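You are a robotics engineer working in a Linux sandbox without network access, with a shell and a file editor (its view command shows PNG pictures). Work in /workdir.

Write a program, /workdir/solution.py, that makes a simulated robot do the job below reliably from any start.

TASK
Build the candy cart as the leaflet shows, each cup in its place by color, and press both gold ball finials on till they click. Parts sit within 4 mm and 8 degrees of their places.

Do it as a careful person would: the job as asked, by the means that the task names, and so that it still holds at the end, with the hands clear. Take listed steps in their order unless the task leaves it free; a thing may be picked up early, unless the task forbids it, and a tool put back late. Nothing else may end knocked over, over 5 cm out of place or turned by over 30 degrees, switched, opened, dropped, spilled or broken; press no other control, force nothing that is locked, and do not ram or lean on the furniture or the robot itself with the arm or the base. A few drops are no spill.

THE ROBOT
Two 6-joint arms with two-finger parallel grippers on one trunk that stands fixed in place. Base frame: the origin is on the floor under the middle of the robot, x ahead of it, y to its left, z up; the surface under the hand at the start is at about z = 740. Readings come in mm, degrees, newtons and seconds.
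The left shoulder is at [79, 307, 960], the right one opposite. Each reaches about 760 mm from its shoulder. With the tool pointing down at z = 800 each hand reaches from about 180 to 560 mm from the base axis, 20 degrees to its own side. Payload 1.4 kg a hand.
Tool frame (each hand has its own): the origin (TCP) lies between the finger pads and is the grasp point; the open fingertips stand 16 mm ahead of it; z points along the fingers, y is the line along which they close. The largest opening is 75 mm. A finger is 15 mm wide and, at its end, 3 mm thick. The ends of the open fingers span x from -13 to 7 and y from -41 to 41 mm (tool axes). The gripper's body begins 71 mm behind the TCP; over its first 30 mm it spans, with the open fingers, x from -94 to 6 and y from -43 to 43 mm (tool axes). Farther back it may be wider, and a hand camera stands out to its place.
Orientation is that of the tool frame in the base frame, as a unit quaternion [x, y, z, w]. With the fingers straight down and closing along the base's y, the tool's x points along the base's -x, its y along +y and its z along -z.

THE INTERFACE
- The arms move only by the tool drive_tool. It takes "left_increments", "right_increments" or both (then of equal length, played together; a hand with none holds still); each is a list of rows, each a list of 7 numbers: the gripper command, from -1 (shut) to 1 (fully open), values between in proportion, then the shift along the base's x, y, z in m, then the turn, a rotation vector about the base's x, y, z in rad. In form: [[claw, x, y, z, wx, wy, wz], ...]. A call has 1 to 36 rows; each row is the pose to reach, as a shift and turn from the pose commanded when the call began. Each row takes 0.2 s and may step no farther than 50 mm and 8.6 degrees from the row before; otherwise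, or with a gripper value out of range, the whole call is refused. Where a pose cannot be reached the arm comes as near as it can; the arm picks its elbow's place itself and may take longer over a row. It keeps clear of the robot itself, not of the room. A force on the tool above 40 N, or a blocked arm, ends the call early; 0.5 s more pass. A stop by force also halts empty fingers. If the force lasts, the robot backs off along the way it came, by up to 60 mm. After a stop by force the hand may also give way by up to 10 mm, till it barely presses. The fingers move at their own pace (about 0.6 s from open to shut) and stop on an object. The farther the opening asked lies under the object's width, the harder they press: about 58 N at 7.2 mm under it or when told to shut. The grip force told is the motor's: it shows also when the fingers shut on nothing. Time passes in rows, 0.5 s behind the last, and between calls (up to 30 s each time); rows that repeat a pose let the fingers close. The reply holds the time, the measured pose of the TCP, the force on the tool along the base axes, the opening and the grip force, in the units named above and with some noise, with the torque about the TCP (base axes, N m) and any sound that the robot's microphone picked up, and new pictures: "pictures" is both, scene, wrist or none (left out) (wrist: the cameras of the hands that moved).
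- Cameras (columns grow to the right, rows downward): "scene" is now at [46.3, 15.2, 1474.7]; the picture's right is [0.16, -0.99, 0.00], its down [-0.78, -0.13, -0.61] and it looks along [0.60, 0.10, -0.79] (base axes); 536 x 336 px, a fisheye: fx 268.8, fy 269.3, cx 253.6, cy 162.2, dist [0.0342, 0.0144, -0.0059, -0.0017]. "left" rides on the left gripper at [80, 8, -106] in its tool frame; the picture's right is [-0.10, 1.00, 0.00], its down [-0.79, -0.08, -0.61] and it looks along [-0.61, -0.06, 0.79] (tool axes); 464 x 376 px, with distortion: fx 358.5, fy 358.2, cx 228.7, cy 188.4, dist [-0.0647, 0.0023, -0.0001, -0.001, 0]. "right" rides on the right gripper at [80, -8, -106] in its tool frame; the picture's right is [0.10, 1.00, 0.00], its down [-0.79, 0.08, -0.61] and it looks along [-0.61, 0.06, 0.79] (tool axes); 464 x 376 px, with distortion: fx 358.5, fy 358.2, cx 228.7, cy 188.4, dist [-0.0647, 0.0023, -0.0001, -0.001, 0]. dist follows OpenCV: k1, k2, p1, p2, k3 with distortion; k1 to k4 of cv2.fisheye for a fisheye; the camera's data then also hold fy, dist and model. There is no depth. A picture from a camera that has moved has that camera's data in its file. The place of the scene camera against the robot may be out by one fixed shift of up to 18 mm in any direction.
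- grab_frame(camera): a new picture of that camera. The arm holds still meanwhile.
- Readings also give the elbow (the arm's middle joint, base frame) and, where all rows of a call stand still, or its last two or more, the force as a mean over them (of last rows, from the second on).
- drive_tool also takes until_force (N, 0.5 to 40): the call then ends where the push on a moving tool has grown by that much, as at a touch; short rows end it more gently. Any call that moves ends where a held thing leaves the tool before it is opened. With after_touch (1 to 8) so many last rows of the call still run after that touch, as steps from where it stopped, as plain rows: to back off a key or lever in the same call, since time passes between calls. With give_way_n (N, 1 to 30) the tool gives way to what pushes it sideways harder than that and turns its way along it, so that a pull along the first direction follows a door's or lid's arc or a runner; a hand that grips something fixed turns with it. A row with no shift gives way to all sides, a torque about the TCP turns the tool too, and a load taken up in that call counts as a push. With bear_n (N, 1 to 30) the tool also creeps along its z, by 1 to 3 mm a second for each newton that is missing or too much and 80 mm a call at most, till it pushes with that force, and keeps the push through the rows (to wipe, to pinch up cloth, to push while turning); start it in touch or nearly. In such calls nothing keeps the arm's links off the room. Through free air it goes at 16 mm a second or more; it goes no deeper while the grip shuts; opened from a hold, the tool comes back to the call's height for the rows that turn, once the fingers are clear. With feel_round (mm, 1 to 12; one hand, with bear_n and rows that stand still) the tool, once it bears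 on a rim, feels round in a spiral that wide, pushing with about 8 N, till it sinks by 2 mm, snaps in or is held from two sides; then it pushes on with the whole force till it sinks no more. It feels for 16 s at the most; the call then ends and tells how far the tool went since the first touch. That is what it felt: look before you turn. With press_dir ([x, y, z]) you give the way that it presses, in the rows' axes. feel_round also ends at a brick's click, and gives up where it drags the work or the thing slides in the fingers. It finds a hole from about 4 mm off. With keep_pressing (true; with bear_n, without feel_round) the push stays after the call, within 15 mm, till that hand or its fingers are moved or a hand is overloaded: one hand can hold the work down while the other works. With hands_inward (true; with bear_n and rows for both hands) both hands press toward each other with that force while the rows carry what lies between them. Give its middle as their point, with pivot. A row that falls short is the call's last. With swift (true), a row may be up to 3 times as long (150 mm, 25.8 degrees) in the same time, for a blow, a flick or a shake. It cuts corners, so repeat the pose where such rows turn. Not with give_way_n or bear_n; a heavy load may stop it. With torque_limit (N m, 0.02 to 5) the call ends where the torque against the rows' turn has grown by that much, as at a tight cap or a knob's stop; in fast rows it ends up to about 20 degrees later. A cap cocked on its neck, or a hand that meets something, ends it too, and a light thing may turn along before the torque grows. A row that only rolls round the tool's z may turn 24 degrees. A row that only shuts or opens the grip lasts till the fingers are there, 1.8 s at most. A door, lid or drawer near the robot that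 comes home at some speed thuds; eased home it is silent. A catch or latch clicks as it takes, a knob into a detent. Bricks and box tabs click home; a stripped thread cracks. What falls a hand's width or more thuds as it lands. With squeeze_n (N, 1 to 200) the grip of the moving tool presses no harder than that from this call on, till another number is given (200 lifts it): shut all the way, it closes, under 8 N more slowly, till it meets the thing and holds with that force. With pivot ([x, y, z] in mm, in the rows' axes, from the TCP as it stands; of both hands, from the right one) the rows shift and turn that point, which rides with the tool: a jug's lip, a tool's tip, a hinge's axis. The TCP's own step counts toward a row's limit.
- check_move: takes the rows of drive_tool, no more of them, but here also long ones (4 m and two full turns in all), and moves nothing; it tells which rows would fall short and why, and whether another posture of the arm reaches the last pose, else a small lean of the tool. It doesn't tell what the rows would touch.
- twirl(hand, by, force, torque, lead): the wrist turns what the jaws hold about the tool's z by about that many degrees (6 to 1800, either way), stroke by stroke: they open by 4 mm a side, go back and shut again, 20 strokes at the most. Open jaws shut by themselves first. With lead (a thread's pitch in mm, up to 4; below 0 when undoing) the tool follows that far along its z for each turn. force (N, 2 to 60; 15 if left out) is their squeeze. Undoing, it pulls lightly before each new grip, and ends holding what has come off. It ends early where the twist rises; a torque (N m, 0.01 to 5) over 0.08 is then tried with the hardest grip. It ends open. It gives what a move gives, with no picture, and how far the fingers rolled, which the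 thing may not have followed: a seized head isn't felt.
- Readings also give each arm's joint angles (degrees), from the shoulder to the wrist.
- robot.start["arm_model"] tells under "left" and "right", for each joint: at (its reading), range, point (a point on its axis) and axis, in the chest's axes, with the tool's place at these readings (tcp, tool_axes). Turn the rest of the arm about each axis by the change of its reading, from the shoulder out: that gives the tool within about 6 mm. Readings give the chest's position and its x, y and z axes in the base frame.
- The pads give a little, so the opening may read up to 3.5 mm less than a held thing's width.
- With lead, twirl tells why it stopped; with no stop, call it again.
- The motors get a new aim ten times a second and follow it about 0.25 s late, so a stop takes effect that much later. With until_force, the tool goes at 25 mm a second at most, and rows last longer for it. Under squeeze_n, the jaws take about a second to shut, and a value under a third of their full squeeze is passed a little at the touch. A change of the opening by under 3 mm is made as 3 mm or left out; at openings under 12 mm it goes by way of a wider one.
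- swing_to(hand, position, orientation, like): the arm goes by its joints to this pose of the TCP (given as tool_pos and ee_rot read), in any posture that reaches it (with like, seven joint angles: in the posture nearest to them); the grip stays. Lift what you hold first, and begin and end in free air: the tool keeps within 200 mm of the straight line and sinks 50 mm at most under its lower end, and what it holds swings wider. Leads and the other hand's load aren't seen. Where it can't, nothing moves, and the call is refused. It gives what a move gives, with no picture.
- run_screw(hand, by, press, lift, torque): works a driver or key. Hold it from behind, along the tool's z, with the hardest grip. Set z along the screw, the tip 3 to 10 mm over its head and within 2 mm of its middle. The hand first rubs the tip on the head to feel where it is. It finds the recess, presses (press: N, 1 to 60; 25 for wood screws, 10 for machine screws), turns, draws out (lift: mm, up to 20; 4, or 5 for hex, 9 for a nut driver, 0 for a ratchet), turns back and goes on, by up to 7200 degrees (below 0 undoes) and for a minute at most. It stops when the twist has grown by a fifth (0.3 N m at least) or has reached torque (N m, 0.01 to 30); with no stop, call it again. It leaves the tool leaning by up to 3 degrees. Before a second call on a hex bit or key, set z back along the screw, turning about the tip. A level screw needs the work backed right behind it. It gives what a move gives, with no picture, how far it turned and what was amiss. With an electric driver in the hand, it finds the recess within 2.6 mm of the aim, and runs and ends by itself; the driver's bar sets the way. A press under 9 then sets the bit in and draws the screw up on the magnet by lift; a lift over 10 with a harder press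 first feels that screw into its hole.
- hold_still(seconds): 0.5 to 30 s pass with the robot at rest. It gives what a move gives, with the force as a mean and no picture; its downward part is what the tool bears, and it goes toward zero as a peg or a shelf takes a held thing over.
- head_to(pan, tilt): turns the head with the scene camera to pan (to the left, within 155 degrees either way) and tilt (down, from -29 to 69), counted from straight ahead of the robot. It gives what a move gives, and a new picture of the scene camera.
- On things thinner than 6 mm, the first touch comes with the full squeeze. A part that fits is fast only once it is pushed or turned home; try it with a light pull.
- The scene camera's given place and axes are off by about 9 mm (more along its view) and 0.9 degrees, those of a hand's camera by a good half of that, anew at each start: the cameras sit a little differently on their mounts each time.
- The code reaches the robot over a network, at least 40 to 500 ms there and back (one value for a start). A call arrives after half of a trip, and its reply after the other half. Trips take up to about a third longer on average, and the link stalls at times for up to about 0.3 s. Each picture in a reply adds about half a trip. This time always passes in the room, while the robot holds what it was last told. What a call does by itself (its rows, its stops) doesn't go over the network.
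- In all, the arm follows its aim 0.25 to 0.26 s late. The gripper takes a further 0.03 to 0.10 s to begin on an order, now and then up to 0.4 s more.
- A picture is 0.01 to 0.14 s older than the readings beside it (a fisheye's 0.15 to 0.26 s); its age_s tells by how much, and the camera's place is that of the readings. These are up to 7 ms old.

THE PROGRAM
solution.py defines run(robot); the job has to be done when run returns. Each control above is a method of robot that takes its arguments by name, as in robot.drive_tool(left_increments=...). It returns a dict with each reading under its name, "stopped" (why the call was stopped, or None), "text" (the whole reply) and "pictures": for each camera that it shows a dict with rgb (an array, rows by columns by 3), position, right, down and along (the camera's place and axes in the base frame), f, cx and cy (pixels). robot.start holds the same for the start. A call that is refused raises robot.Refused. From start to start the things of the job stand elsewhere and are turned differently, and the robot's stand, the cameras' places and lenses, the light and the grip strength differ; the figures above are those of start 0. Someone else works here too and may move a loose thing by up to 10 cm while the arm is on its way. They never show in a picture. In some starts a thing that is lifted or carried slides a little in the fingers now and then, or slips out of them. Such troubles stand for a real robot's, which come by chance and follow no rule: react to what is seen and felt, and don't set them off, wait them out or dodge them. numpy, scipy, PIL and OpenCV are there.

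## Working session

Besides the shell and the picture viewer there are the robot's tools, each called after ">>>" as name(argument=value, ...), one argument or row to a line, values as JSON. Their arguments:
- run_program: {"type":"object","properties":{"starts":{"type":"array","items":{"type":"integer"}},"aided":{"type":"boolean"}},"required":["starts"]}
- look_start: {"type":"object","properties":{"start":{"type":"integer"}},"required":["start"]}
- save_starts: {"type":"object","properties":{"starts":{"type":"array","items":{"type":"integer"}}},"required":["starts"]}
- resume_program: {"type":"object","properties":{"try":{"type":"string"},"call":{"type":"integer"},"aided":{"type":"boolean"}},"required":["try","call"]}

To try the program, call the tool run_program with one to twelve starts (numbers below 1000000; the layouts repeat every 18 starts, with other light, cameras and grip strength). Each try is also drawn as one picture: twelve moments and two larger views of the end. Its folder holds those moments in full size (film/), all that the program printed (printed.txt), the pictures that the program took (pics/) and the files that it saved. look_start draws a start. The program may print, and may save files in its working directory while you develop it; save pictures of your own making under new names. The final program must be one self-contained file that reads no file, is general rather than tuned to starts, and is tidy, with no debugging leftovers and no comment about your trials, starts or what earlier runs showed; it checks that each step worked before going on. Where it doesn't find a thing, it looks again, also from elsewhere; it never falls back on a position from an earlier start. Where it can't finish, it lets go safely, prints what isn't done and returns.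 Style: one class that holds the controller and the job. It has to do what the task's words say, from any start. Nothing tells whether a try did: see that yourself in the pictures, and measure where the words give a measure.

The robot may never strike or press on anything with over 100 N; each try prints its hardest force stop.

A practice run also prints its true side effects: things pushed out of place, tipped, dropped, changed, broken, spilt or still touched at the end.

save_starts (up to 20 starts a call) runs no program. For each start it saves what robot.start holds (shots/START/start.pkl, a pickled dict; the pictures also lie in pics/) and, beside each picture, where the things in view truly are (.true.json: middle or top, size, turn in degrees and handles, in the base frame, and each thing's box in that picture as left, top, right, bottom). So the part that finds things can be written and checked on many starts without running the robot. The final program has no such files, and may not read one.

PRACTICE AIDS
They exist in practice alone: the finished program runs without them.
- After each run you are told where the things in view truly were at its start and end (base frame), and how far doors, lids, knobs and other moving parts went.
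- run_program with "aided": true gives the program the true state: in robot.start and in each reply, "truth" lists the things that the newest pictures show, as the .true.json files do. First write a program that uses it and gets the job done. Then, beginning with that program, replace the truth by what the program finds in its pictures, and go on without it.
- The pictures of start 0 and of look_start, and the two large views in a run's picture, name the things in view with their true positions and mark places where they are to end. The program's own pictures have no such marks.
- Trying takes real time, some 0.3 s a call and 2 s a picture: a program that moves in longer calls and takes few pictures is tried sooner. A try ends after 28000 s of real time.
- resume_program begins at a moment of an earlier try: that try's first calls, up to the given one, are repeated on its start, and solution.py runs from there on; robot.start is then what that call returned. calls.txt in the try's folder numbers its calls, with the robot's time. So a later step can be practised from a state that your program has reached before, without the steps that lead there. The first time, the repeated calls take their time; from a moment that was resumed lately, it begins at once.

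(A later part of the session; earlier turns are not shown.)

```bash
cd /workdir; cat src/q5_hand.py; cat runs/058_start142/printed.txt; ls runs | tail -60
```

```text
    # ------------------------------------------------------------ taking and leaving

    def expect(self, condition, trouble):
        if not condition:
            raise RuntimeError(trouble)

    def spot(self, hand, name):
        """Looks at a thing that the hand is about to take."""
        if self.look(hand, name) == [False]:
            self.lost[name] = self.where(name)
        self.expect(name not in self.lost, f"the {name} isn't where it was")
        self.expect(not self.recheck(), f"something near the {name} has moved")
        return self.where(name)

    def reach(self, hand, tool, opening):
        """Takes the empty hand to a frame and an opening. It travels with the narrower of the two openings."""
        if opening < self.arms[hand].opening:
            self.set_fingers(hand, opening)
        self.go(hand, tool)
        if opening > self.arms[hand].opening:
            self.set_fingers(hand, opening)

    def take(self, way):
        """Grips a thing and lifts it free, or takes it over from the other hand."""
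        hand, name, grip, node = way.hand, way.name, way.grip, self.nodes[way.name]
        giver = self.ways.get(node.parent)
        if way.blocker:
            self.take(self.best_way(way.blocker, self.where(way.blocker), LIFT * Z, self.layout(), [OTHER[hand]]))
        if not giver:
            self.make_room(hand)
        self.reach(hand, self.where(name) @ way.hold @ shift(z=-grip.depth - HOVER), grip.width + self.wide())
        self.loosen(name, self.flat_doubt(self.where(name), 0.5, 0.3))
        tool = self.spot(hand, name) @ way.hold
        self.glide(hand, tool @ shift(z=-grip.depth - 3), 6)
        self.nudge(hand, tool @ shift(z=-grip.depth - 3), (0, 0, 8), tool[:3, 2], 1.2)
        tool = self.spot(hand, name) @ way.hold
        self.glide(hand, tool, 4, 0)
        self.nudge(hand, tool, (0, 0, 8), tool[:3, 2], 0.7)
        if grip.sink:
            self.glide(hand, tool @ shift(z=grip.sink + 0.5), 2, 0)
        self.set_fingers(hand, 0, node.kind.squeeze)
        if not self.holds(way):
            self.lost[name] = self.where(name)
            self.draw_back(way, self.wide())
        self.expect(name not in self.lost, f"the fingers missed the {name}")
        self.ways[hand], way.upright = way, self.where(name)[2, 2] > 0.97
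        if giver:
            way.origin = giver.origin
            self.leave(giver, hand)
        else:
            lift = self.lift(name, self.layout())
            depth = min(LEAFLET[name.split()[0]][0].depth, 11) if node.parent else 0
            way.origin = seat(self.where(name, node.parent), depth, base=node.parent)
            self.hand_to(name, hand)
            self.loosen(name, spread(0.5, 0.8) + self.leeway(name) / 16)
            self.glide(hand, pose(lift) @ self.where(hand), 5)
        self.check_hold(way)
        self.centre(way)
        self.look(hand, name)

    def holds(self, way):
        return max(way.grip.width - 4, 0.7) < self.arms[way.hand].width < way.grip.width + 2

    def check_hold(self, way):
        self.expect(self.holds(way), f"the {way.name} slipped out of the fingers")

    def centre(self, way):
        """Takes in that the fingers hold a thing between them, and flat if it has flat faces."""
        step = step_between(SAME, self.where(way.name, way.hand) @ way.hold)
        flat = self.nodes[way.name].kind.flat and not way.grip.sink
        frame = moved(SAME, step * [1, 0, 1, 1 - flat, 0, 1 - flat]) @ inv(way.hold)
        noise = spread((50, 0.15, 50), (0.3, way.swivels, 0.3) if flat else 30)
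        self.correct(way.name, way.hand, frame, adjoint(way.hold) @ noise @ adjoint(way.hold).T)

    def aim(self, way, place, out=0.0, aside=SAME):
        """The tool frame that holds a thing so far out of its seat."""
        return self.where(place.base) @ pose(out * place.way) @ place.frame @ aside @ way.turned @ self.where(way.hand, way.name)

    def swing(self, way, place, start, size, phase):
        """Bears the thing lightly on what is before it, and swings it ever wider, so that it drops in as it passes the mouth."""
        goals, hand = [], way.hand
        for part in np.linspace(0, 1, 33):
            across, along, twist = size * min(0.3 + 1.5 * part, 1) * np.sin(np.pi * part * np.array([8, 5, 3]) + phase * np.arange(3))
            aside = shift(0.5 * along, across) @ turn(Z, 0.35 * twist)
            if len(self.nodes[way.name].kind.turns) > 2:
                angle, radius = (1260 * part, 1.2 * size * part) if phase % 2 else (270 * part, across)
                aside = pose(carry(aligning(Z, place.way) @ turn(Z, angle + 57 * phase), radius * X))
            goals.append(self.aim(way, place, start - min(12 * part, 2.5), aside))
        push = -1.3 * self.where(place.base)[:3, :3] @ place.way
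        self.glide(hand, goals, 10, 0, self.strain(hand, self.where(way.name, hand)[:3, 3], push))

    def advance(self, way, place, out):
        """Moves the thing straight on to so far out of its seat, and tells how far out its hindmost end has stayed."""
        self.glide(way.hand, self.aim(way, place, min(out, self.offset(way.name, place)[0] - 0.5)), 2.5, 0)
        if not place.way[2] or len(way.cameras) > 1:
            self.review(way, place, 3)
        slant = place.span * abs(place.way @ self.where(way.name, place.base)[:3, :3] @ place.length)
        return self.offset(way.name, place)[0] + slant * (place.span > 20)

    def nearest_turn(self, name, place):
        """Of the turns that leave a thing unchanged, the one that brings it nearest to its seat's frame."""
        turns = self.nodes[name].kind.turns
        return turns[np.einsum("kij,ij->k", (self.where(name, place.base) @ turns)[:, :3, :3], place.frame[:3, :3]).argmax()]

    def offset(self, name, place):
        """How far a thing is out of its seat along its way in and across it, and by how many degrees it is turned."""
        frame = self.where(name, place.base) @ self.nearest_turn(name, place)
        miss, twist = frame[:3, 3] - place.frame[:3, 3], np.degrees(turn_vector(inv(place.frame) @ frame))
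        return miss @ place.way, norm(np.cross(miss, place.way)), norm(twist * self.nodes[name].kind.shows)

    def anchor(self, name, place):
        """Takes in that a thing has gone into its seat, which leaves it little play."""
        noise = spread(0.5 + 1.5 * np.abs(place.way), 2 + 90 * (1 - self.nodes[name].kind.shows))
        if self.nodes[name].parent in HANDS:
            self.loosen(name, self.leeway(name) / 16)
        self.correct(name, place.base, place.frame @ inv(self.nearest_turn(name, place)), noise)

    def sway(self, names, kept):
        """Takes in that the parts with tabs, and the canopy, can move only within the play of their seats."""
        for name in names:
            part = name.split()[0]
            if part in SWAY:
                place = LEAFLET[part][self.seats[name]]
                self.relax(name, place.frame @ inv(self.nearest_turn(name, place)), SWAY[part], kept)

    def review(self, way, place, slide):
        """Looks at the thing in the hand and at its base, after a touch that may have moved either."""
        self.check_hold(way)
        self.loosen("deck", self.flat_doubt(self.where("deck"), slide, slide / 2))
        self.loosen(way.name, spread(0.3, 0.5))
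        self.sway(self.seats, 0.8)
        self.centre(way)
        for camera in way.cameras:
            self.look(camera, place.base, way.name)
        if way.name == "canopy" and place.base == "deck":
            a, b = sorted((carry(self.where(name, "deck"), (0, 0, 124)) for name in NAMES["upright"]), key=lambda dowel: dowel[0])
            place.frame = shift(*(a + b)[:2] / 2, place.frame[2, 3]) @ aligning(X, (b - a) * [1, 1, 0])
        return self.offset(way.name, place)

    def view_from_side(self, hand, frame, side=0, steep=False):
        """Takes the hand to where it looks at a frame across its x axis, if it can; from the robot's left if `side` is 1."""
        def cost(view):
            across = np.cos(np.radians(view[1] - heading(frame)))
            return view[0] + 2 * across ** 2 + (-3 if steep else 2) * view[2][2, 2] ** 2 + side * np.sin(np.radians(view[1]))

        for _, _, tool in sorted(self.viewpoints(hand, frame[:3, 3], (240, 280, 330, 380), (10, 20, 30, 45, 60)), key=cost)[:3]:
            with contextlib.suppress(RuntimeError):
                self.go(hand, tool)
                return True
        return False

    def watch(self, way, place, side):
        """Brings the free hand to where it sees the seat from the side. The canopy is best seen together with the deck."""
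        hand, high = OTHER[way.hand], way.name == "canopy"
        if not self.load(hand):
            self.set_fingers(hand, 75)
            mouth = self.where(place.base) @ pose(place.way * (-55 if high else place.depth + 5)) @ place.frame
            if self.view_from_side(hand, mouth, side, high and side >= 0):
                way.cameras = [way.hand, hand]

    def line_up(self, way, place):
        """Holds the thing just before the mouth of its seat."""
        hand, out = way.hand, self.where(place.base)[:3, :3] @ place.way
        self.glide(hand, self.aim(way, place, place.depth + 3), 4)
        for _ in range(2):
            far = self.review(way, place, 0.5)[1] > 2
            self.nudge(hand, self.aim(way, place, place.depth + 2.2), self.where(way.name, hand)[:3, 3], out, place.play, place.span)
            if not far:
                break

    def push_home(self, way, place):
        """Pushes a thing into its seat, and jiggles it where it catches. Tells whether it is in far enough to be let go."""
        if any(self.advance(way, place, max(place.depth - deep, -2)) > place.depth - enough for deep, enough in ((4, 1.2), (9, 3))):
            return self.is_fast(way.name)
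        if way.name in NAMES["ball"]:
            if self.review(way, place, 1.5)[1] < 3.5 and not self.is_fast(way.name):
                self.press(way, place)
            return self.is_fast(way.name)
        for size in (0, 0, 1.5, 1.5):
            out = self.offset(way.name, place)[0]
            if out > 1.2:
                if size:
                    self.swing(way, place, out, size, 0)
                self.advance(way, place, -2)
        out, aside, _ = self.review(way, place, 1.5)
        return out < max(2.2, 0.4 * place.depth * place.way[2]) and aside < 3.5

    def insert(self, way, place):
        """Brings the thing in the hand into its seat. If it doesn't go in at once, the other hand's camera helps."""
        hand, name, place, self.heard = way.hand, way.name, copy.copy(place), ""
        self.clicked.discard(name)
        self.go(hand, self.aim(way, place, place.depth + 10))
        self.loosen(name, self.leeway(name) / 16)
        self.review(way, place, 0.5)
        if self.recheck():
            self.go(hand, self.aim(way, place, place.depth + 10))
        for attempt, size in enumerate(SWINGS):
            if attempt in (0 if name == "canopy" else 2, 6, 9):
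                self.watch(way, place, {6: -2, 9: 2}.get(attempt, 0))
                self.review(way, place, 0.5)
            self.line_up(way, place)
            if size:
                self.swing(way, place, place.depth + 1.5, size, attempt)
            if self.push_home(way, place):
                return self.anchor(name, place)
            back, way.swivels = place.depth + 4 - self.offset(name, place)[0], 1.3 * way.swivels
            self.glide(hand, pose(back * self.where(place.base)[:3, :3] @ place.way) @ self.where(hand), 4, 0)
        self.expect(False, f"the {name} won't go in")

    def is_fast(self, name):
        """Tells whether the thing that is being fitted is a ball that has clicked."""
        if name in NAMES["ball"] and any(sound in self.heard for sound in ("snap", "click")):
            self.clicked.add(name)
        return name in self.clicked

    def press(self, way, place):
        """Presses the thing in the hand straight down, harder and harder, till it clicks or the hardest push shows that it is home.
        A command far beyond the tool counts as a blocked arm if a call ends there, so the hardest pushes ease off within their call."""
        hand, arm = way.hand, self.arms[way.hand]
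        point, start, rest = self.where(way.name, hand)[:3, 3], self.where(hand), arm.posture + arm.sag
        for force in range(3, 40, 3):
            slopes = self.slopes(hand, point)
            aim = rest - np.degrees(force * slopes[2] / STIFFNESS)
            rows = [*np.linspace(arm.aim, aim, 9)[1:], aim]
            if gap(*chain(arm.mounts, [aim, arm.posture])[:, 6])[0] > 85:
                rows += [aim, *np.linspace(aim, arm.aim, 7)[1:]]
            halted, now = self.send(hand, rows)["halted"], self.where(hand)
            if halted or self.is_fast(way.name) or force > 5 and self.offset(way.name, place)[0] > 5.5:
                break
            miss = np.r_[(carry(start, point) - carry(now, point)) * [1, 1, 0], turn_vector(start @ inv(now))]
            rest = rest + 0.6 * np.degrees(np.linalg.solve(slopes, miss))
        self.send(hand, np.linspace(arm.aim, arm.posture + arm.sag, 6)[1:])
        if force > 30 and not self.is_fast(way.name) and self.review(way, place, 1.5)[0] < 2.5:
            self.clicked.add(way.name)

    def draw_back(self, way, play):
        self.set_fingers(way.hand, way.grip.width + play)
        self.glide(way.hand, self.where(way.hand) @ shift(z=-way.grip.depth - HOVER), 5, 0)

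    def leave(self, way, base):
        """Lets go of a thing, and draws the hand back."""
        self.follow(way.hand, [self.arms[way.hand].posture], learn=0)
        self.hand_to(way.name, base)
        del self.ways[way.hand]
        self.draw_back(way, LOOSE)
        self.loosen("deck", self.flat_doubt(self.where("deck"), 1, 0.5))
        self.loosen(way.name, wobble(self.nodes[way.name].kind, 1, self.nodes[way.name].kind.settles))

    def put(self, way, place):
        """Leaves the thing in the hand in a seat or on the table, and looks whether it stays there. A ball may roll, so it is searched for."""
        hand, name = way.hand, way.name
        self.make_room(hand)
        if place.base:
            self.insert(way, place)
        else:
            self.go(hand, self.aim(way, place, LIFT))
            self.check_hold(way)
            self.look(hand, name)
            self.glide(hand, self.aim(way, place, -1.5), 3, 0)
        self.leave(way, place.base)
        if not place.base:
            self.lay(name, place.frame @ way.turned, 3, 2)
        seen = [self.look(camera, *filter(None, (place.base, name)))[-1] for camera in way.cameras]
        if not any(seen) or name in NAMES["ball"] and not place.base:
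            self.lost[name] = self.where(name)

    def make_room(self, hand):
        other = OTHER[hand]
        if gap(self.where(other), self.stance(other, *PARK))[0] > 30:
            self.park(other)

the deck isn't where it was
no arm can fit the pin 1 from where it was
no arm can fit the pin 1 from where it was
no arm can fit the pin 1 from where it was
no arm can fit the pin 1 from where it was
no arm can fit the pin 1 from where it was
Not fitted: pin 1, handle, teal, orange, purple, rail 1, rail 2, upright 1, upright 2, canopy, ball 1, ball 2, board
037_start85
037_start86
037_start87
037_start88
038_start103
038_start105
038_start91
038_start92
038_start93
038_start94
039_start105
040_start92
041_start105
042_start105
043_start105
044_start105
045_start106
045_start107
045_start108
045_start109
045_start110
045_start111
046_start112
046_start113
046_start114
046_start115
046_start116
046_start117
047_start112
048_start118
048_start119
048_start120
048_start121
048_start122
048_start123
049_start124
049_start125
049_start126
049_start127
049_start128
049_start129
050_start121
051_start118
052_start118
053_start121
054_start122
055_start130
055_start131
055_start132
055_start133
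056_start133
057_start134
057_start135
057_start136
057_start137
057_start138
057_start139
058_start140
058_start141
058_start142
```

```bash
cd /workdir; for r in 037_start88 045_start106 049_start124; do echo $r; ls runs/$r | grep -E '^ck' | sort -V | head -8 | tr '\n' ' '; echo; head -c 1500 runs/$r/dbg.txt 2>/dev/null | tail -c 600; done; ls runs/058_start142; cat runs/058_start142/calls.txt | sed -n 1,5p; cat tmp/dev.py | head -60
```

```text
037_start88
ck0.pkl ck33.pkl ck66.pkl ck100.pkl ck130.pkl ck168.pkl ck210.pkl ck237.pkl 
 0. ]
[61]  look l deck:0.81/1096/0/0.5 deck:0.81/1100/0/0.5
[66]  look l deck:0.80/1004/4/4.3
[66] ** put deck l None x0 [-0.2  2.8  0.   0.5]
[66] == step wheel t=193
[66]  take wheel 2 left #2 w6 cost 1.5 tilt 17 at [396.3 410.7 835.4]
[69]  look l wheel 2:0.58/176/9/4.1
[73]  look l wheel 2:0.51/156/2/0.6
[80]  look l wheel 2:0.49/198/1/0.9 wheel 2:0.50/201/0/0.8
[80]   held 5.2 [-0.1  0.  -0.7 -0.1  0.6 -0.2]
[82]  look l deck:0.73/761/3/1.2 wheel 2:0.61/193/1/1.0 wheel 2:0.60/196/0/1.1
[84]  look l deck:0.73/824/3/0.8 wheel 2:0.59/199/1/0.7 wheel 2:0.61/193/0/1.0
[91]  look l deck:0.74/8045_start106
ck0.pkl ck53.pkl ck86.pkl ck111.pkl ck145.pkl ck176.pkl ck207.pkl ck234.pkl 
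.   0.   0.7  0.1  0.2  0. ]
[72]  look r deck:0.79/800/7/2.1 wheel 1:0.69/217/0/0.6 wheel 1:0.68/218/0/0.8
[74]  look r deck:0.79/801/22/2.9 wheel 1:0.68/213/0/0.6 wheel 1:0.69/211/0/0.3 canopy:0.85/825/36/2.4
[77]  look r deck:0.81/801/1/1.1 wheel 1:0.67/214/0/0.7 wheel 1:0.66/215/0/0.4
[77]   adv 29.0 [ -0.5 -34.9   0.    0.3] -> [ -0.  -30.1  -0.4   0.2] 30.1
[79]  look r deck:0.83/805/0/1.0 wheel 1:0.66/219/0/0.8 wheel 1:0.66/209/0/0.6
[79]   adv 24.0 [ -0.  -30.1  -0.4   0.2] -> [ -0.1 -25.7   0.2   0.5] 25.7
[81]  look r deck:0.78/748/0/0.7 wheel 1:0.51/223/0/1.1 wheel 1:0.50/219/0/1.1
049_start124

calls.txt
film
film.png
pics
printed.txt
solution.py
1 3.0 s drive_tool
2 7.0 s drive_tool
3 8.7 s head_to
4 9.5 s grab_frame
5 11.6 s drive_tool
import sys,pickle,glob,json,time,os
for _f in sorted(glob.glob('/workdir/src/p*_*.py')): exec(compile(open(_f).read(),_f,'exec'))
open('/workdir/tmp/_cls.py','w').write(''.join(open(f).read() for f in sorted(glob.glob('/workdir/src/q*_*.py')))); exec(compile(open('/workdir/tmp/_cls.py').read(),'/workdir/tmp/_cls.py','exec'))
np.set_printoptions(precision=2,suppress=True,linewidth=170)
def load(run):
    return pickle.load(open(glob.glob(f'/workdir/runs/{run}*/log.pkl')[0],'rb'))
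_c={}
def pics(run):
    if run not in _c:
        st,log=load(run); _c[run]=[r for r in log if r.get('pictures')]
    return _c[run]
def V(run,k,cam=None):
    r=pics(run)[k]; cam=cam or list(r['pictures'])[0]
    v=make_view(r['pictures'][cam]); v.reply=r; v.cam=cam
    if cam!='scene':
        v.tool=pose(r[cam+'_tool_pos'],Rotation.from_quat(r[cam+'_ee_rot']).as_matrix()); v.width=r[cam+'_width']
    return v
def grid(ims,out,cols):
    h=max(i.shape[0] for i in ims); w=max(i.shape[1] for i in ims)
    rows=(len(ims)+cols-1)//cols
    M=np.zeros((rows*h,cols*w,3),np.uint8)
    for k,i in enumerate(ims):
        M[k//cols*h:k//cols*h+i.shape[0],k%cols*w:k%cols*w+i.shape[1]]=i
    cv2.imwrite(out,M)
def bright(im,g=0.75):
    return (255*np.clip(im/np.percentile(im,99.7),0,1)**g).astype(np.uint8)
def rectify(v,frame,x0,x1,y0,y1,sc=4,step=10,cam=None):
    """plane z=0 of frame (world)"""
    xs=np.arange(x0,x1,1/sc); ys=np.arange(y1,y0,-1/sc)
    P=np.stack([*np.meshgrid(xs,ys),np.zeros((len(ys),len(xs)))],-1)
    uv=project(v,carry((inv(v.frame)@frame) if cam is None else cam@frame,P)).astype(np.float32)
    im=np.ascontiguousarray(bright(cv2.remap(v.image,uv,None,cv2.INTER_CUBIC))[...,::-1])
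    for x in range(int(np.ceil(x0/step))*step,int(x1),step):
        for y in range(int(np.ceil(y0/step))*step,int(y1),step):
            c=(int((x-x0)*sc),int((y1-y)*sc)); cv2.circle(im,c,1,(255,0,0) if x and y else (0,0,255),-1)
        if x%(2*step)==0: cv2.putText(im,str(x),(int((x-x0)*sc)-10,12),0,0.4,(0,255,255),1)
    for y in range(int(np.ceil(y0/step))*step,int(y1),step):
        if y%(2*step)==0: cv2.putText(im,str(y),(0,int((y1-y)*sc)+4),0,0.4,(0,255,255),1)
    return im
def overlay(v,bodies,behind=None,sc=2,crop=None,flip=True,text='',spacing=3):
    e=visible_edges(v,bodies,render(v,bodies,behind),spacing)
    im=np.ascontiguousarray(cv2.resize(bright(v.image),None,fx=sc,fy=sc,interpolation=cv2.INTER_CUBIC)[...,::-1])
    uv=project(v,e.spots)
    if len(uv):
        pl,stg=edge_peaks(v,e,3); hit=(stg*np.exp(-0.5*pl**2)).max(1)
        for p,h in zip(uv,hit):
            cv2.circle(im,tuple(np.round(((p+0.5)*sc-0.5)*16).astype(int)),12,(255,255,0) if h>0.35 else (0,0,255),-1,cv2.LINE_AA,4)
        if crop is not None:
            lo=np.maximum(uv.min(0)-crop,0)*sc; hi=(uv.max(0)+crop)*sc
            im=im[int(lo[1]):int(hi[1]),int(lo[0]):int(hi[0])]
    if flip and getattr(v,'cam','')!='scene': im=im[::-1,::-1]
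    im=np.ascontiguousarray(im)
    cv2.putText(im,text,(3,14),0,0.5,(0,255,255),1)
    return im
def darkmask(v,thr=0.30):
    """hide fingers: big dark component touching the bottom"""
    g=cv2.GaussianBlur(v.image,(0,0),1.5); lum=g.mean(2); sat=(g.max(2)-g.min(2))
    m=((lum<thr*np.percentile(lum,90)+12)&(sat<0.2*lum+4)).astype(np.uint8)
    m=cv2.morphologyEx(m,cv2.MORPH_OPEN,np.ones((7,7))); m[-50:]=1; m[:120]=0
    n,l=cv2.connectedComponents(m); m=(l==l[-1,200]).astype(np.uint8)
```

```bash
cd /workdir; cat src/p5_arm.py; cat src/q2_move.py
```

```text
# ---------------------------------------------------------------- the arms

HANDS = ("left", "right")
OTHER = {"left": "right", "right": "left"}
JOINTS = [0, 1, 3, 4, 5, 6]
FAR, HOVER = 60.0, 10.0
STIFFNESS = np.array([80, 80, 80, 12, 12, 12]) * 1000.0


def read_tool(reply, hand):
    return pose(reply[hand + "_tool_pos"], Rotation.from_quat(reply[hand + "_ee_rot"]).as_matrix())


def chain(mounts, postures):
    """The frames of the six links and of the tool, for each row of joint angles."""
    frames, frame = [], SAME
    for mount, angles in zip(mounts, np.radians(np.atleast_2d(postures)).T):
        spin = np.tile(SAME, (len(angles), 1, 1))
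        spin[:, 0, 0] = spin[:, 1, 1] = np.cos(angles)
        spin[:, 1, 0], spin[:, 0, 1] = np.sin(angles), -np.sin(angles)
        frame = frame @ mount @ spin
        frames.append(frame)
    return np.stack(frames + [frame @ mounts[6]], 1)


def bends(arm, tools):
    """The six angles by which an arm of the drawn size is bent when its tool is at these frames."""
    wrist = tools[:, :3, :3] @ arm.wrist + tools[:, :3, 3] - arm.foot
    swing = np.arctan2(wrist[:, 1], wrist[:, 0])
    outward = np.c_[np.cos(swing), np.sin(swing), np.zeros(len(swing))]
    across, along = tools[:, :3, 0], tools[:, :3, 2]
    pitch = np.arctan2((along * outward).sum(1), -along[:, 2])
    side = np.arcsin(np.clip(outward[:, 0] * along[:, 1] - outward[:, 1] * along[:, 0], -1, 1))
    inward = -np.cos(pitch)[:, None] * outward - np.sin(pitch)[:, None] * Z
    roll = np.arctan2((across * np.cross(along, inward)).sum(1), (across * inward).sum(1))
    offset, upper, fore, link = arm.lengths
    out, up = norm(wrist[:, :2], axis=1) - offset - link * np.sin(pitch), wrist[:, 2] + link * np.cos(pitch)
    span = np.hypot(out, up)
    elbow = np.arccos(np.clip((upper ** 2 + fore ** 2 - span ** 2) / (2 * upper * fore), -1, 1))
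    shoulder = np.arctan2(up, out) + np.arccos(np.clip((upper ** 2 + span ** 2 - fore ** 2) / (2 * upper * span), -1, 1))
    return np.degrees(np.c_[swing, shoulder, elbow, pitch - shoulder - elbow, side, roll])


def solve(arm, mounts, tools):
    """Joint angles for these tool frames, and the room that they keep from the joints' ends and from the full stretch
    (in degrees; below 0: out of reach)."""
    aims = tools = np.reshape(tools, (-1, 4, 4))
    middle = arm.limits.mean(1)
    for _ in range(4):
        postures = wrap(arm.start + arm.signs * (bends(arm, aims) - arm.bent) - middle) + middle
        miss = inv(chain(mounts, postures)[:, 6]) @ tools
        aims = aims @ miss
    room = np.minimum(postures - arm.limits[:, 0], arm.limits[:, 1] - postures).min(1)
    room = np.minimum(room, (180 - bends(arm, aims)[:, 2]) ** 2 / 100)
    return postures, np.where(norm(miss[:, :3, 3], axis=1) < 1, room, -99)


def make_arm(start, hand):
    """An arm's chain of mounts, and balls that enclose it as (link, place on the link, radius)."""
    model, chest = start["arm_model"][hand], pose(start["chest position"], np.transpose(start["chest axes"]))
    posture, points = np.array(model["at"])[JOINTS], carry(chest, model["point"])[JOINTS]
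    axes = unit(np.array(model["axis"])[JOINTS] @ chest[:3, :3].T)
    tool = chest @ pose(model["tcp"], Rotation.from_matrix(np.transpose(model["tool_axes"])).as_matrix())
    links = [pose(point) @ aligning(Z, axis) for point, axis in zip(points, axes)]
    mounts = [inv(a) @ b @ turn(Z, -angle) for a, b, angle in zip([SAME] + links, links + [tool], [*posture, 0])]
    _, shoulder, elbow, knuckle, motor, housing = points
    wrist, foot = housing + axes[5] * (axes[5] @ (motor - housing)), np.r_[points[0, :2], shoulder[2]]
    arm = SimpleNamespace(mounts=mounts, start=posture, limits=np.array(model["range"])[JOINTS], foot=foot,
                          wrist=carry(inv(tool), wrist), lengths=norm(np.diff([foot, shoulder, elbow, knuckle, wrist], axis=0), axis=1))
    arm.bent = bends(arm, tool[None])[0]
    arm.signs = np.sign(np.diag(wrap(bends(arm, chain(mounts, posture + np.eye(6))[:, 6]) - arm.bent)))
    rise = np.cross(unit(knuckle - elbow), axes[2])
    balls = [(1, shoulder + part * (elbow - shoulder), 46) for part in np.linspace(0, 1, 6)]
    balls += [(2, elbow + part * (knuckle - elbow) + 60 * (1 - part) * rise, 46) for part in np.linspace(0, 1, 7)]
    balls += [(3, wrist + 1.3 * (motor - wrist), 42), (3, (knuckle + motor) / 2, 42), (3, wrist, 40)]
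    arm.balls = [(link, carry(inv(links[link]), point), radius) for link, point, radius in balls]
    return arm


@functools.cache
def gripper_balls(opening):
    """Balls that enclose the gripper and its camera, with points over the fingers: their places and their radii."""
    balls = [(x, y, -80, 22) for x in (-76, -44, -12) for y in (-32, 0, 32)]
    balls += [(x, side * (opening / 2 + 10), -68, 17) for x in (-78, -55, -32, -9) for side in (-1, 1)]
    balls += [(-44, 0, -135, 36), (-44, 0, -108, 36), (5, 0, -128, 14), (30, 0, -124, 14), (55, 0, -120, 15), (86, 0, -114, 27)]
    sections = finger_sections(opening)[::-1]
    for z in (15.3, 14, 10, 5, 0, -6, -12, -19, -27, -36, -46, -58):
        corners = np.array([[np.interp(-z, -sections[:, 0, 2], values) for values in corner.T] for corner in sections.transpose(1, 0, 2)])
        count = int(np.ceil((corners[1, 0] - corners[0, 0]) / 9)) + 1
        points = np.vstack([np.linspace(corners[2], corners[3], count), np.linspace(corners[0], corners[1], count)[::2]])
        balls += [(x, side * y, z, 0) for x, y, z in points for side in (-1, 1)]
    return np.array(balls)[:, :3], np.array(balls)[:, 3]


def grip_stations(shape, frame, out):
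    """Tool frames by grip and turn for a thing at a frame: on it, drawn back from it, and with it moved by `out`."""
    tools = frame @ shape.turns[None] @ np.array([grip.frame for grip in shape.grips])[:, None]
    backs = np.array([[shift(z=-part * (grip.depth + HOVER)) for part in (0, 0.35, 1)] for grip in shape.grips])
    lifts = np.array([pose(part * out) for part in (0.5, 1)])
    return np.concatenate([tools[:, :, None] @ backs[:, None], lifts @ tools[:, :, None]], 2)


def penalty(margin):
    """The cost of keeping only so many mm or degrees from a limit."""
    return np.where(margin > 1, 4 / np.maximum(margin, 1), np.inf)


def softness(mounts, postures):
    """The cost of pressing down in these postures, by how far the arm gives for each newton."""
    frames = chain(mounts, postures)
    levers = np.cross(frames[:, :6, :3, 2], frames[:, 6:, :3, 3] - frames[:, :6, :3, 3])[..., 2]
    return 2 * np.maximum((levers ** 2 / STIFFNESS).sum(1) - 4.5, 0)


def crowding(shape, frame, stations, blocks, play, wanted=True):
    """The cost of how near the gripper, opened by `play`, comes to blocks at the stations of each grip and turn."""
    costs, own = np.full(stations.shape[:2], np.inf), [(frame @ place, size) for place, size in shape.blocks]
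    for width in {grip.width for grip in shape.grips}:
        chosen = np.isinf(costs) & wanted & np.array([grip.width == width for grip in shape.grips])[:, None]
        places, radii = gripper_balls(round(min(width + play, 75)))
        points = carry_all(stations[chosen].reshape(-1, 4, 4), places)
        touching = clearance(points, radii, own).reshape(-1, 5)[:, :3].min(1) < 1
        costs[chosen] = penalty(clearance(points, radii, blocks).reshape(-1, 5).min(1) * ~touching)
    return costs


def clearance(points, radii, blocks):
    """For each row of balls, the least distance to any block (FAR at the most)."""
    flat, sizes = points.reshape(-1, 3), np.broadcast_to(radii, points.shape[:2]).ravel()
    least, low, high = np.full(len(flat), FAR), flat.T - sizes - FAR / 2, flat.T + sizes + FAR / 2
    lowest, highest = low.min(1, initial=1e9), high.max(1, initial=-1e9)
    for frame, (a, b, c, corner, puff) in blocks:
        extent = np.abs(frame[:3, :3]) @ [a + corner, b + corner, c] + puff
        first, last = frame[:3, 3] - extent, frame[:3, 3] + extent
        if (first < highest).all() and (last > lowest).all():
            near = np.flatnonzero((low[2] < last[2]) & (high[1] > first[1]) & (low[1] < last[1]))
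            near = near[(high[0, near] > first[0]) & (low[0, near] < last[0])]
            x, y, z = (np.abs((flat[near] - frame[:3, 3]) @ frame[:3, :3]) - [a, b, c]).T
            side = np.hypot(np.maximum(x, 0), np.maximum(y, 0)) + np.minimum(np.maximum(x, y), 0) - corner
            distance = np.hypot(np.maximum(side, 0), np.maximum(z, 0)) + np.minimum(np.maximum(side, z), 0)
            least[near] = np.minimum(least[near], distance - puff - sizes[near])
    return least.reshape(points.shape[:2]).min(1)


    # ------------------------------------------------------------ moving an arm

    def divide(self, hand, postures, mm, degrees):
        """The postures after the first, with more between them so that no step is longer than given."""
        tools, fine = chain(self.arms[hand].mounts, postures)[:, 6], []
        for k, (a, b) in enumerate(zip(postures, postures[1:])):
            far, turned = gap(tools[k], tools[k + 1])
            count = int(np.ceil(max(far / mm, turned / degrees, np.abs(b - a).max() / degrees, 0.1)))
            fine += list(np.linspace(a, b, count + 1)[1:])
        return fine

    def send(self, hand, aims, **options):
        """Commands joint angles row by row. Returns the last reply, and whether the arm was held up."""
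        arm = self.arms[hand]
        aims = self.divide(hand, [arm.aim] + self.divide(hand, [arm.aim] + list(aims), 46, 8), 49, 8.5)
        for first in range(0, len(aims), 36):
            start, *tools = chain(arm.mounts, [arm.aim] + aims[first:first + 36])[:, 6]
            rows = [[arm.opening / 37.5 - 1, *(tool - start)[:3, 3] / 1000, *turn_vector(tool @ inv(start))] for tool in tools]
            reply = self.note(self.robot.drive_tool(**{hand + "_increments": rows}, pictures="none", **options))
            reply["halted"] = reply["stopped"] or any("out of reach" in key for key in reply)
            arm.aim = arm.posture if reply["halted"] else aims[first:first + 36][-1]
            if reply["halted"]:
                break
        return reply

    def follow(self, hand, postures, pace=40.0, learn=0.3, strain=0):
        """Runs through postures. Each joint that moves is commanded ahead by as much as its friction makes it lag;
        the others are left to their friction. How far they end from their aims is learnt at the given rate."""
        arm = self.arms[hand]
        last, side, run, aims = arm.posture, np.zeros(6), np.zeros(6), []
        for posture in self.divide(hand, [arm.posture] + list(postures), pace, min(7, pace / 4)):
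            step = np.where(np.abs(posture - last) > 0.05, posture - last, 0)
            side, run = np.where(step != 0, np.sign(step), side), np.where(step * run < 0, step, run + step)
            if not aims:
                aims.append(last + arm.sag + 0.6 * side * arm.lag)
            last = last + step
            aims.append(last + arm.sag + side * arm.lag)
        reply = self.send(hand, aims + np.linspace(0, 3, len(aims)).clip(0, 1)[:, None] * strain)
        if not reply["halted"]:
            short = learn * np.clip(last - arm.posture, -2, 2)
            arm.sag = arm.sag + short * np.where(side != 0, 1, 0.5)
            arm.lag = arm.lag + 0.25 * short * side * (np.abs(run) > 1)
        return reply

    def glide(self, hand, tools, pace, learn=0.3, strain=0):
        """Takes the tool through frames in straight lines."""
        frames, last = [], self.where(hand)
        for tool in np.reshape(tools, (-1, 4, 4)):
            step = step_between(last, tool)
            frames += [moved(last, part * step) for part in np.linspace(0, 1, int(norm(step[:3]) / 12) + 2)[1:]]
            last = tool
        postures, room = self.postures(hand, frames)
        self.expect(room.min() > -3, f"the {hand} arm can't reach")
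        return self.follow(hand, np.clip(postures, *(self.arms[hand].limits + [0.3, -0.3]).T), pace, learn, strain)

    def slopes(self, hand, point):
        """How a point on the tool shifts and turns with each joint, per radian."""
        frames = chain(self.mounts(hand), self.arms[hand].posture)[0]
        axes = frames[:6, :3, 2]
        return np.c_[np.cross(axes, carry(frames[6], point) - frames[:6, :3, 3]), axes].T

    def few_joints(self, hand, tool, point, along, span):
        """How far a point on the tool is from where that tool frame would have it, and the surest step to there: each
        joint that moves adds its scatter. A miss along the given direction counts less; a turn about it `span` mm a radian."""
        arm, axial, now = self.arms[hand], np.outer(along, along), self.where(hand)
        weights = block_diag(np.eye(3) - 0.7 * axial, 20 * np.eye(3) + (span - 20) * axial)
        miss = weights @ np.r_[carry(tool, point) - carry(now, point), turn_vector(tool @ inv(now))]
        room, plans = np.minimum(arm.posture - arm.limits[:, 0], arm.limits[:, 1] - arm.posture), []
        for used in list(itertools.product((0, 1), repeat=6))[1:]:
            slopes = np.radians(weights @ self.slopes(hand, point)) * used
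            step = np.clip(np.linalg.solve(slopes.T @ slopes + 0.01 * np.eye(6), slopes.T @ miss), -room - 0.3, room + 0.3)
            plans.append((norm(slopes @ step - miss) ** 2 + norm(slopes * SCATTER) ** 2, step))
        return norm(miss), min(plans, key=lambda plan: plan[0])[1]

    def nudge(self, hand, tool, point, along, play, span=20):
        """Corrects the arm till a point on the tool is within `play` of where that tool frame would have it."""
        for tries in range(7):
            miss, step = self.few_joints(hand, tool, point, along, span)
            if miss < play + 0.06 * tries:
                break
            self.follow(hand, [self.arms[hand].posture + 0.9 * step], learn=0.35)

    def strain(self, hand, point, force):
        """By how much the joints have to be commanded ahead for a point on the tool to push with a force."""
        return np.degrees(force @ self.slopes(hand, point)[:3] / STIFFNESS)

    def set_fingers(self, hand, opening, squeeze=200):
        arm = self.arms[hand]
        arm.opening = float(np.clip(opening, 0, 75))
        return self.send(hand, [arm.aim] * (4 if opening else 8), squeeze_n=squeeze)
```

```bash
cd /workdir; cat src/q3_look.py
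```

```text
    # ------------------------------------------------------------ looking

    def snap(self, camera):
        reply = self.robot.grab_frame(camera=camera)
        self.heard += reply.get("heard", "")
        view = make_view(reply["pictures"][camera])
        view.camera = (camera, "camera")
        if camera in HANDS:
            self.track(camera, view.frame @ inv(self.arms[camera].camera))
            view.valid[int(project(view, carry(self.where(camera, view.camera), SLIDER))[1]):] = False
        elif view.camera not in self.nodes or gap(view.frame, self.where(view.camera))[1] > 5:
            self.add(view.camera, None, view.frame, spread(9, 0.8))
        view.postures = {hand: arm.posture for hand, arm in self.arms.items()}
        return view

    def recall(self, views):
        """Goes through earlier pictures, with the arms as they stood for each."""
        now = {hand: arm.posture for hand, arm in self.arms.items()}
        for view in [*views, None]:
            for hand, posture in (view.postures if view else now).items():
                self.track(hand, chain(self.arms[hand].mounts, posture)[0, 6])
            if view:
                yield view

    def family(self, name):
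        """A thing and all things that go with it."""
        return [name] + [member for other in self.things() if self.nodes[other].parent == name for member in self.family(other)]

    def bodies(self, names, reference):
        bodies = []
        for name in names:
            frame = self.where(name, reference)
            if name in HANDS:
                bodies += [(FINGERS[side], frame @ shift(y=side * self.arms[name].width / 2)) for side in FINGERS]
            else:
                bodies.append((self.nodes[name].kind.mesh, frame))
        return bodies

    def shape(self, name):
        return GRIPPER if name in HANDS else self.nodes[name].kind

    def in_view(self, view, name):
        shape = self.shape(name)
        centre = carry(self.where(name, view.camera), shape.middle)
        return (np.abs(centre[:2]) < centre[2] * view.size / (2 * view.f) + 1.3 * shape.radius).all()

    def scenery(self, view, skip=()):
        """A drawing of what the picture should show, without the skipped things. The arms only hide what is behind them."""
        names = [name for name in (*self.things(), *HANDS) if name not in skip and self.in_view(view, name)]
        drawn = render(view, self.bodies(names, view.camera))
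        drawn.names = [name for name in names for _ in range(2 if name in HANDS else 1)]
        for hand in HANDS:
            for point, radius in self.balls(hand):
                point = carry(inv(self.where(view.camera)), point)
                if radius and point[2] > radius + 15:
                    disc = np.zeros(view.valid.shape, np.uint8)
                    cv2.circle(disc, project(view, point).astype(int).tolist(), int(view.f * radius / point[2]), 1, -1)
                    np.maximum(drawn.near, disc / np.float32(point[2] - radius / 2), out=drawn.near)
        return drawn

    def match(self, view, name, slack=0.0):
        """Fits a thing to a picture. `slack` is doubt to be added for the try."""
        shape, guess = self.shape(name), self.where(name, view.camera)
        centre = carry(guess, shape.middle)
        ray, pixel = guess[:3, :3].T @ unit(centre), norm(centre) / view.f
        size = min(shape.radius, 120) / pixel
        noise = spread(np.hypot(shape.rough, 0.25 * pixel), np.degrees((0.3 + shape.rough / pixel / 2) / size))
        breadth = min(1.5 * norm(np.cross(shape.hull - shape.middle, ray)) / np.sqrt(len(shape.hull)), 120) / pixel
        same_sight = 3 if self.nodes[name].parent == view.camera[0] else 1
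        noise[:3, :3] += np.outer(ray, ray) * (same_sight * np.hypot(0.5, shape.rough / pixel / 2) * norm(centre) / breadth) ** 2
        cov = self.doubt(name, view.camera) + noise + slack
        search = min(2.5 * np.sqrt(np.trace(cov[:3, :3]) - ray @ cov[:3, :3] @ ray) / pixel, 60)
        twists = [cov[:, 3:] @ axis / np.sqrt(axis @ cov[3:, 3:] @ axis) for axis in (ray, guess[0, :3])]
        names = self.family(name) if search > 8 and name not in HANDS else [name]
        parts, behind = self.bodies(names, name), self.scenery(view, names)
        starts = [guess] + [moved(guess, k * twist) for twist in twists if norm(twist[3:]) * size > 4 for k in (-1.2, 1.2)]
        result = max((fit(view, parts, guess, cov, behind, search * (search > 2.5), start) for start in starts), key=merit)
        if search > 8 and result.count:
            result = fit(view, parts, guess, cov, behind, 3, result.frame)
        result.noise, result.needed = noise, max(shape.needs, np.interp(search, (8, 30), (0.3, 0.42)))
        return result

    def observe(self, view, name, slack=None):
        """Takes in where a picture shows a thing. True: it was found; False: it is missing; None: the picture can't tell.
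        With `slack` it is also sought so much farther off, if it is missing or in a hand."""
        result = self.match(view, name)
        if result.count < 20:
            return None
        missing, held = merit(result) < result.needed, self.nodes[name].parent in HANDS
        if slack is not None and (missing or held):
            wide = self.match(view, name, slack)
            off = step_between(self.where(name, view.camera), wide.frame)
            slid = (merit(wide) - merit(result) - 0.04) * wide.count > 8 and off @ inv(self.doubt(name, view.camera) + wide.noise) @ off > 20
            if wide.count >= 20 and merit(wide) > wide.needed and (slid or not held):
                self.loosen(name, slack)
                result, missing = wide, False
        if not missing:
            self.correct(name, view.camera, result.frame, result.noise, result.cov)
        return not missing

    def shown(self, view):
        """The things that the picture should show, the largest first."""
        drawn = self.scenery(view)
        owners = np.searchsorted(drawn.firsts, drawn.face[drawn.face > 0], "right") - 1
        areas = np.bincount(owners, minlength=len(drawn.names))
        return [drawn.names[k] for k in np.argsort(-areas) if areas[k] > 60 and drawn.names[k] not in (*HANDS, "beam")]

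    def take_in(self, view, skip=()):
        """Takes in all that a picture shows, and notes what it lacks."""
        for name in self.shown(view):
            if name not in skip:
                self.tally(name, self.observe(view, name))
        return view

    def tally(self, name, seen):
        if seen is not None:
            (self.doubted.discard if seen else self.doubted.add)(name)
        return seen

    def rate(self, name, views):
        """The share of a thing's edges that pictures show where it is thought to be, and its fit to each picture."""
        fits = [(self.match(view, name), view) for view in self.recall(views) if self.in_view(view, name)]
        return sum(merit(result) * result.count for result, _ in fits) / (sum(result.count for result, _ in fits) + 3), fits

    def find(self, name, views, area=WORKPLACE, needed=0.38, fallen=False):
        """Searches pictures for a thing that lies on the table, or that has fallen and may lie anyhow.
        If no new place fits better than the old, that one is kept."""
        node, cov, names = self.nodes[name], self.cov.copy(), self.family(name)
        shape = node.kind
        sights = [make_sight(view, self.where(view.camera), self.scenery(view, names)) for view in self.recall(views)]
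        places = [(score, frame, False) for score, frame in tumble(sights, shape, area, self.table, self.random)] if fallen else []
        for rest in shape.rests:
            upright = [turned for turned in rest @ shape.turns @ inv(rest) if turned[2, 2] > 0.999]
            bodies = [(mesh, rest @ frame) for mesh, frame in self.bodies(names, name)]
            period = 360 / len(upright) if len(upright) < 3 else 1
            places += [(score, frame @ rest, True) for score, frame in sweep(sights, bodies, shape.radius, period, area)]
        before, tried = self.rate(name, views)[0], []
        for score, frame, level in places:
            if score > max(0.15 if level else 0.04, 0.55 * max(other[0] for other in places if other[2] == level)):
                self.lay(name, frame, level=level)
                edges, fits = self.rate(name, views)
                usual = level and (fallen or frame[2, :3] @ shape.rests[0][2, :3] > 0.99)
                tried.append((edges - (0 if usual else 0.06 if fallen else 0.15), fits, score, frame, level))
        edges, fits, score, frame, level = max(tried, key=lambda place: place[0] + place[2] / 2 * (not fallen), default=[0] * 5)
        if edges < max(needed - score / 4 * (not level), before + 0.05):
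            self.nodes[name], self.cov = node, cov
            return before > 0.35
        self.lay(name, frame, 30, 20, level)
        self.seats.pop(name, None)
        fits.sort(key=lambda pair: -pair[0].count * (merit(pair[0]) - 0.3))
        for view in self.recall(view for _, view in fits):
            if view is fits[0][1]:
                self.correct(name, view.camera, fits[0][0].frame, fits[0][0].noise, fits[0][0].cov)
            else:
                self.observe(view, name)
        return True

    def flat_doubt(self, frame, mm, degrees):
        """The doubt of a thing at a frame that may have slid and turned on a level top."""
        level = adjoint(pose(rotation=frame[:3, :3].T))
        return level @ spread((mm, mm, 0.1), (0.05, 0.05, degrees)) @ level.T

    def lay(self, name, frame, mm=4, degrees=4, level=True):
        """Takes a thing to lie loose at about this frame: level on the table, or anyhow."""
        shape = KINDS[name.split()[0]]
        self.add(name, None, frame, self.flat_doubt(frame, mm, degrees) if level else wobble(shape, 0.7 * mm, 1.5 * degrees), shape)

    def look(self, camera, *names):
        """Takes a picture in, the named things first. Returns what it tells of each of these."""
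        self.latest = self.snap(camera)
        seen = [self.tally(name, self.observe(self.latest, name, self.leeway(name))) for name in names]
        self.take_in(self.latest, [*names, *self.lost])
        return seen

    def leeway(self, name):
        """How far a thing may have slid unnoticed: in the fingers, on the table, or in its seat."""
        parent = self.nodes[name].parent
        if parent in HANDS:
            change = adjoint(self.where(parent, name))
            return change @ spread((4, 0.3, 4), (2, 8, 2)) @ change.T
        return spread(3, 4) if parent else self.flat_doubt(self.where(name), 8, 4)

    def recheck(self):
        """Searches for the loose things that the last pictures lacked. Tells whether one of them was found elsewhere."""
        names = [name for name in self.layout() if name in self.doubted and self.nodes[name].kind.grips and not self.nodes[name].parent]
        views, before = [self.latest, self.snap("scene")] if names else [], self.layout()
        for name in names:
            edges, fits = self.rate(name, views)
            if edges < self.nodes[name].kind.needs + 0.05 and sum(result.count for result, _ in fits) > 40:
                self.find(name, views, around(self.where(name)), 0.48)
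        self.doubted.clear()
        return any(gap(frame, self.where(name))[0] > 10 for name, frame in before.items() if name in names)

    def stance(self, hand, swing, reach, height, tilt, lean=0, roll=0):
        """A tool frame, given from the arm's foot and mirrored for the right arm."""
        side = 1 if hand == "left" else -1
        return (shift(*self.arms[hand].foot[:2]) @ turn(Z, -side * swing) @ shift(reach, 0, height)
                @ turn(X, side * lean) @ turn(Y, -tilt) @ DOWN @ turn(Z, side * roll))

    def park(self, hand):
        self.go(hand, self.stance(hand, *PARK))

    def scan(self):
        """Pictures of the whole table from both hands. Each search that fails shifts the viewpoints."""
        views = []
        for hand in HANDS:
            self.set_fingers(hand, 75)
            for stance in SURVEY[hand]:
                with contextlib.suppress(RuntimeError):
                    self.go(hand, self.stance(hand, *stance + self.random.normal(0, (5, 15, 0, 4, 3, 10)) * min(self.troubles, 1)))
                    views.append(self.snap(hand))
                    self.observe(views[-1], hand)
            self.park(hand)
        return views

    def survey(self):
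        """Looks over the table with all three cameras, and finds the kit."""
        for hand in HANDS:
            self.park(hand)
        self.note(self.robot.head_to(pan=0, tilt=55))
        views = [self.snap("scene")] + self.scan()
        for name in LARGE + SMALL:
            self.lay(name, AWAY)
        for name, (holder, frame) in PACKED.items():
            self.add(name, holder, frame, spread(0.7, (1, 13 if "wheel" in name else 0.5, 0.5)), KINDS[name.split()[0]])
        for name in LARGE:
            self.find(name, views[:1])
        for view in self.recall(views[1:]):
            self.take_in(view)
        self.lost = {name: None for name in LARGE[1:] + SMALL if not self.find(name, views)}
        self.table = table_outline(make_sight(views[0], self.where(views[0].camera), self.scenery(views[0])))
        self.doubted.clear()

    def circle(self, point, distances, elevations, apart):
        """Pictures of a point from up to three sides that lie so many degrees apart."""
        views, taken = [], []
        for hand in sorted(HANDS, key=lambda hand: abs(self.arms[hand].foot[1] - point[1])):
            self.set_fingers(hand, 75)
            for _, azimuth, tool in self.viewpoints(hand, point, distances, elevations):
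                if len(views) < 3 and all(abs(wrap(azimuth - other)) > apart for other in taken):
                    taken.append(azimuth)
                    with contextlib.suppress(RuntimeError):
                        self.go(hand, tool)
                        views.append(self.take_in(self.snap(hand), self.lost))
            self.park(hand)
        return views

    def search(self, name):
        """Looks for a thing that isn't where it was thought to be: near there first, then all over the table."""
        last, needed = self.lost[name], 0.52 if self.nodes[name].parent else 0.38
        for hand in HANDS:
            self.park(hand)
        if "deck" not in self.lost and self.look("scene", "deck") == [False]:
            self.recheck()
        views = [self.take_in(self.snap("scene"), self.lost)]
        if last is not None:
            views += self.circle(np.r_[last[:2, 3], TABLE + 30], (260, 310), (50, 65), 50)
        if last is None or not (self.find_held(name, views) or self.find(name, views, around(last), needed, True)):
            views += [self.take_in(view, self.lost) for view in self.recall(self.scan())]
            self.expect(self.find(name, views, WORKPLACE, needed, True) or self.nodes[name].parent, f"the {name} is nowhere to be seen")
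        for place in LEAFLET.get(name.split()[0], ()):
            if np.less(np.abs(self.offset(name, place)), (place.depth, 5, 10)).all():
                self.hand_to(name, place.base)
        if name in NAMES["ball"] and not self.nodes[name].parent:
            self.find_hole(name, views)
        del self.lost[name]

    def find_hole(self, name, views):
        """Finds which way the hole of a loose ball faces. Its outline tells little, so it is looked at closely and every way is tried.
        Unless the pictures speak against it, the ball stands on its flat face."""
        shape, scores = KINDS["ball"], np.r_[3.0, np.zeros(len(ROLLS) - 1)]
        views = views + self.circle(carry(self.where(name), shape.middle) + 15 * Z, (180, 210, 240), (20, 30, 40), 70)
        for view in self.recall(views):
            if self.in_view(view, name) and self.observe(view, name, self.leeway(name)):
                frames, behind = inv(self.where(view.camera)) @ pose(carry(self.where(name), shape.middle)) @ ROLLS, self.scenery(view, [name])
                scores += [edge_count(view, (shape.mesh, frame), behind) for frame in frames]
        best = pose(carry(self.where(name), shape.middle)) @ ROLLS[scores.argmax()]
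        if best[:3, 2] @ self.where(name)[:3, 2] < 0.99:
            self.lay(name, best, level=False)
            for view in self.recall(views):
                self.observe(view, name)

    def find_held(self, name, views):
        """Looks for a part in the empty holders and seats that take its kind."""
        part, node, cov = name.split()[0], self.nodes[name], self.cov.copy()
        places = [(place.base, place.frame) for place in LEAFLET.get(part, ())]
        for base, frame in places + [PACKED[other] for other in NAMES.get(part, ()) if other in PACKED]:
            if all(gap(frame, self.where(other, base))[0] > 15 for other in NAMES[part] if other != name):
                self.add(name, base, frame, spread(2, (3, 13 if part == "wheel" else 3, 3)), node.kind)
                if self.rate(name, views)[0] > 0.48 and any([self.observe(view, name) for view in self.recall(views)]):
                    return True
        self.nodes[name], self.cov = node, cov
        return False
```

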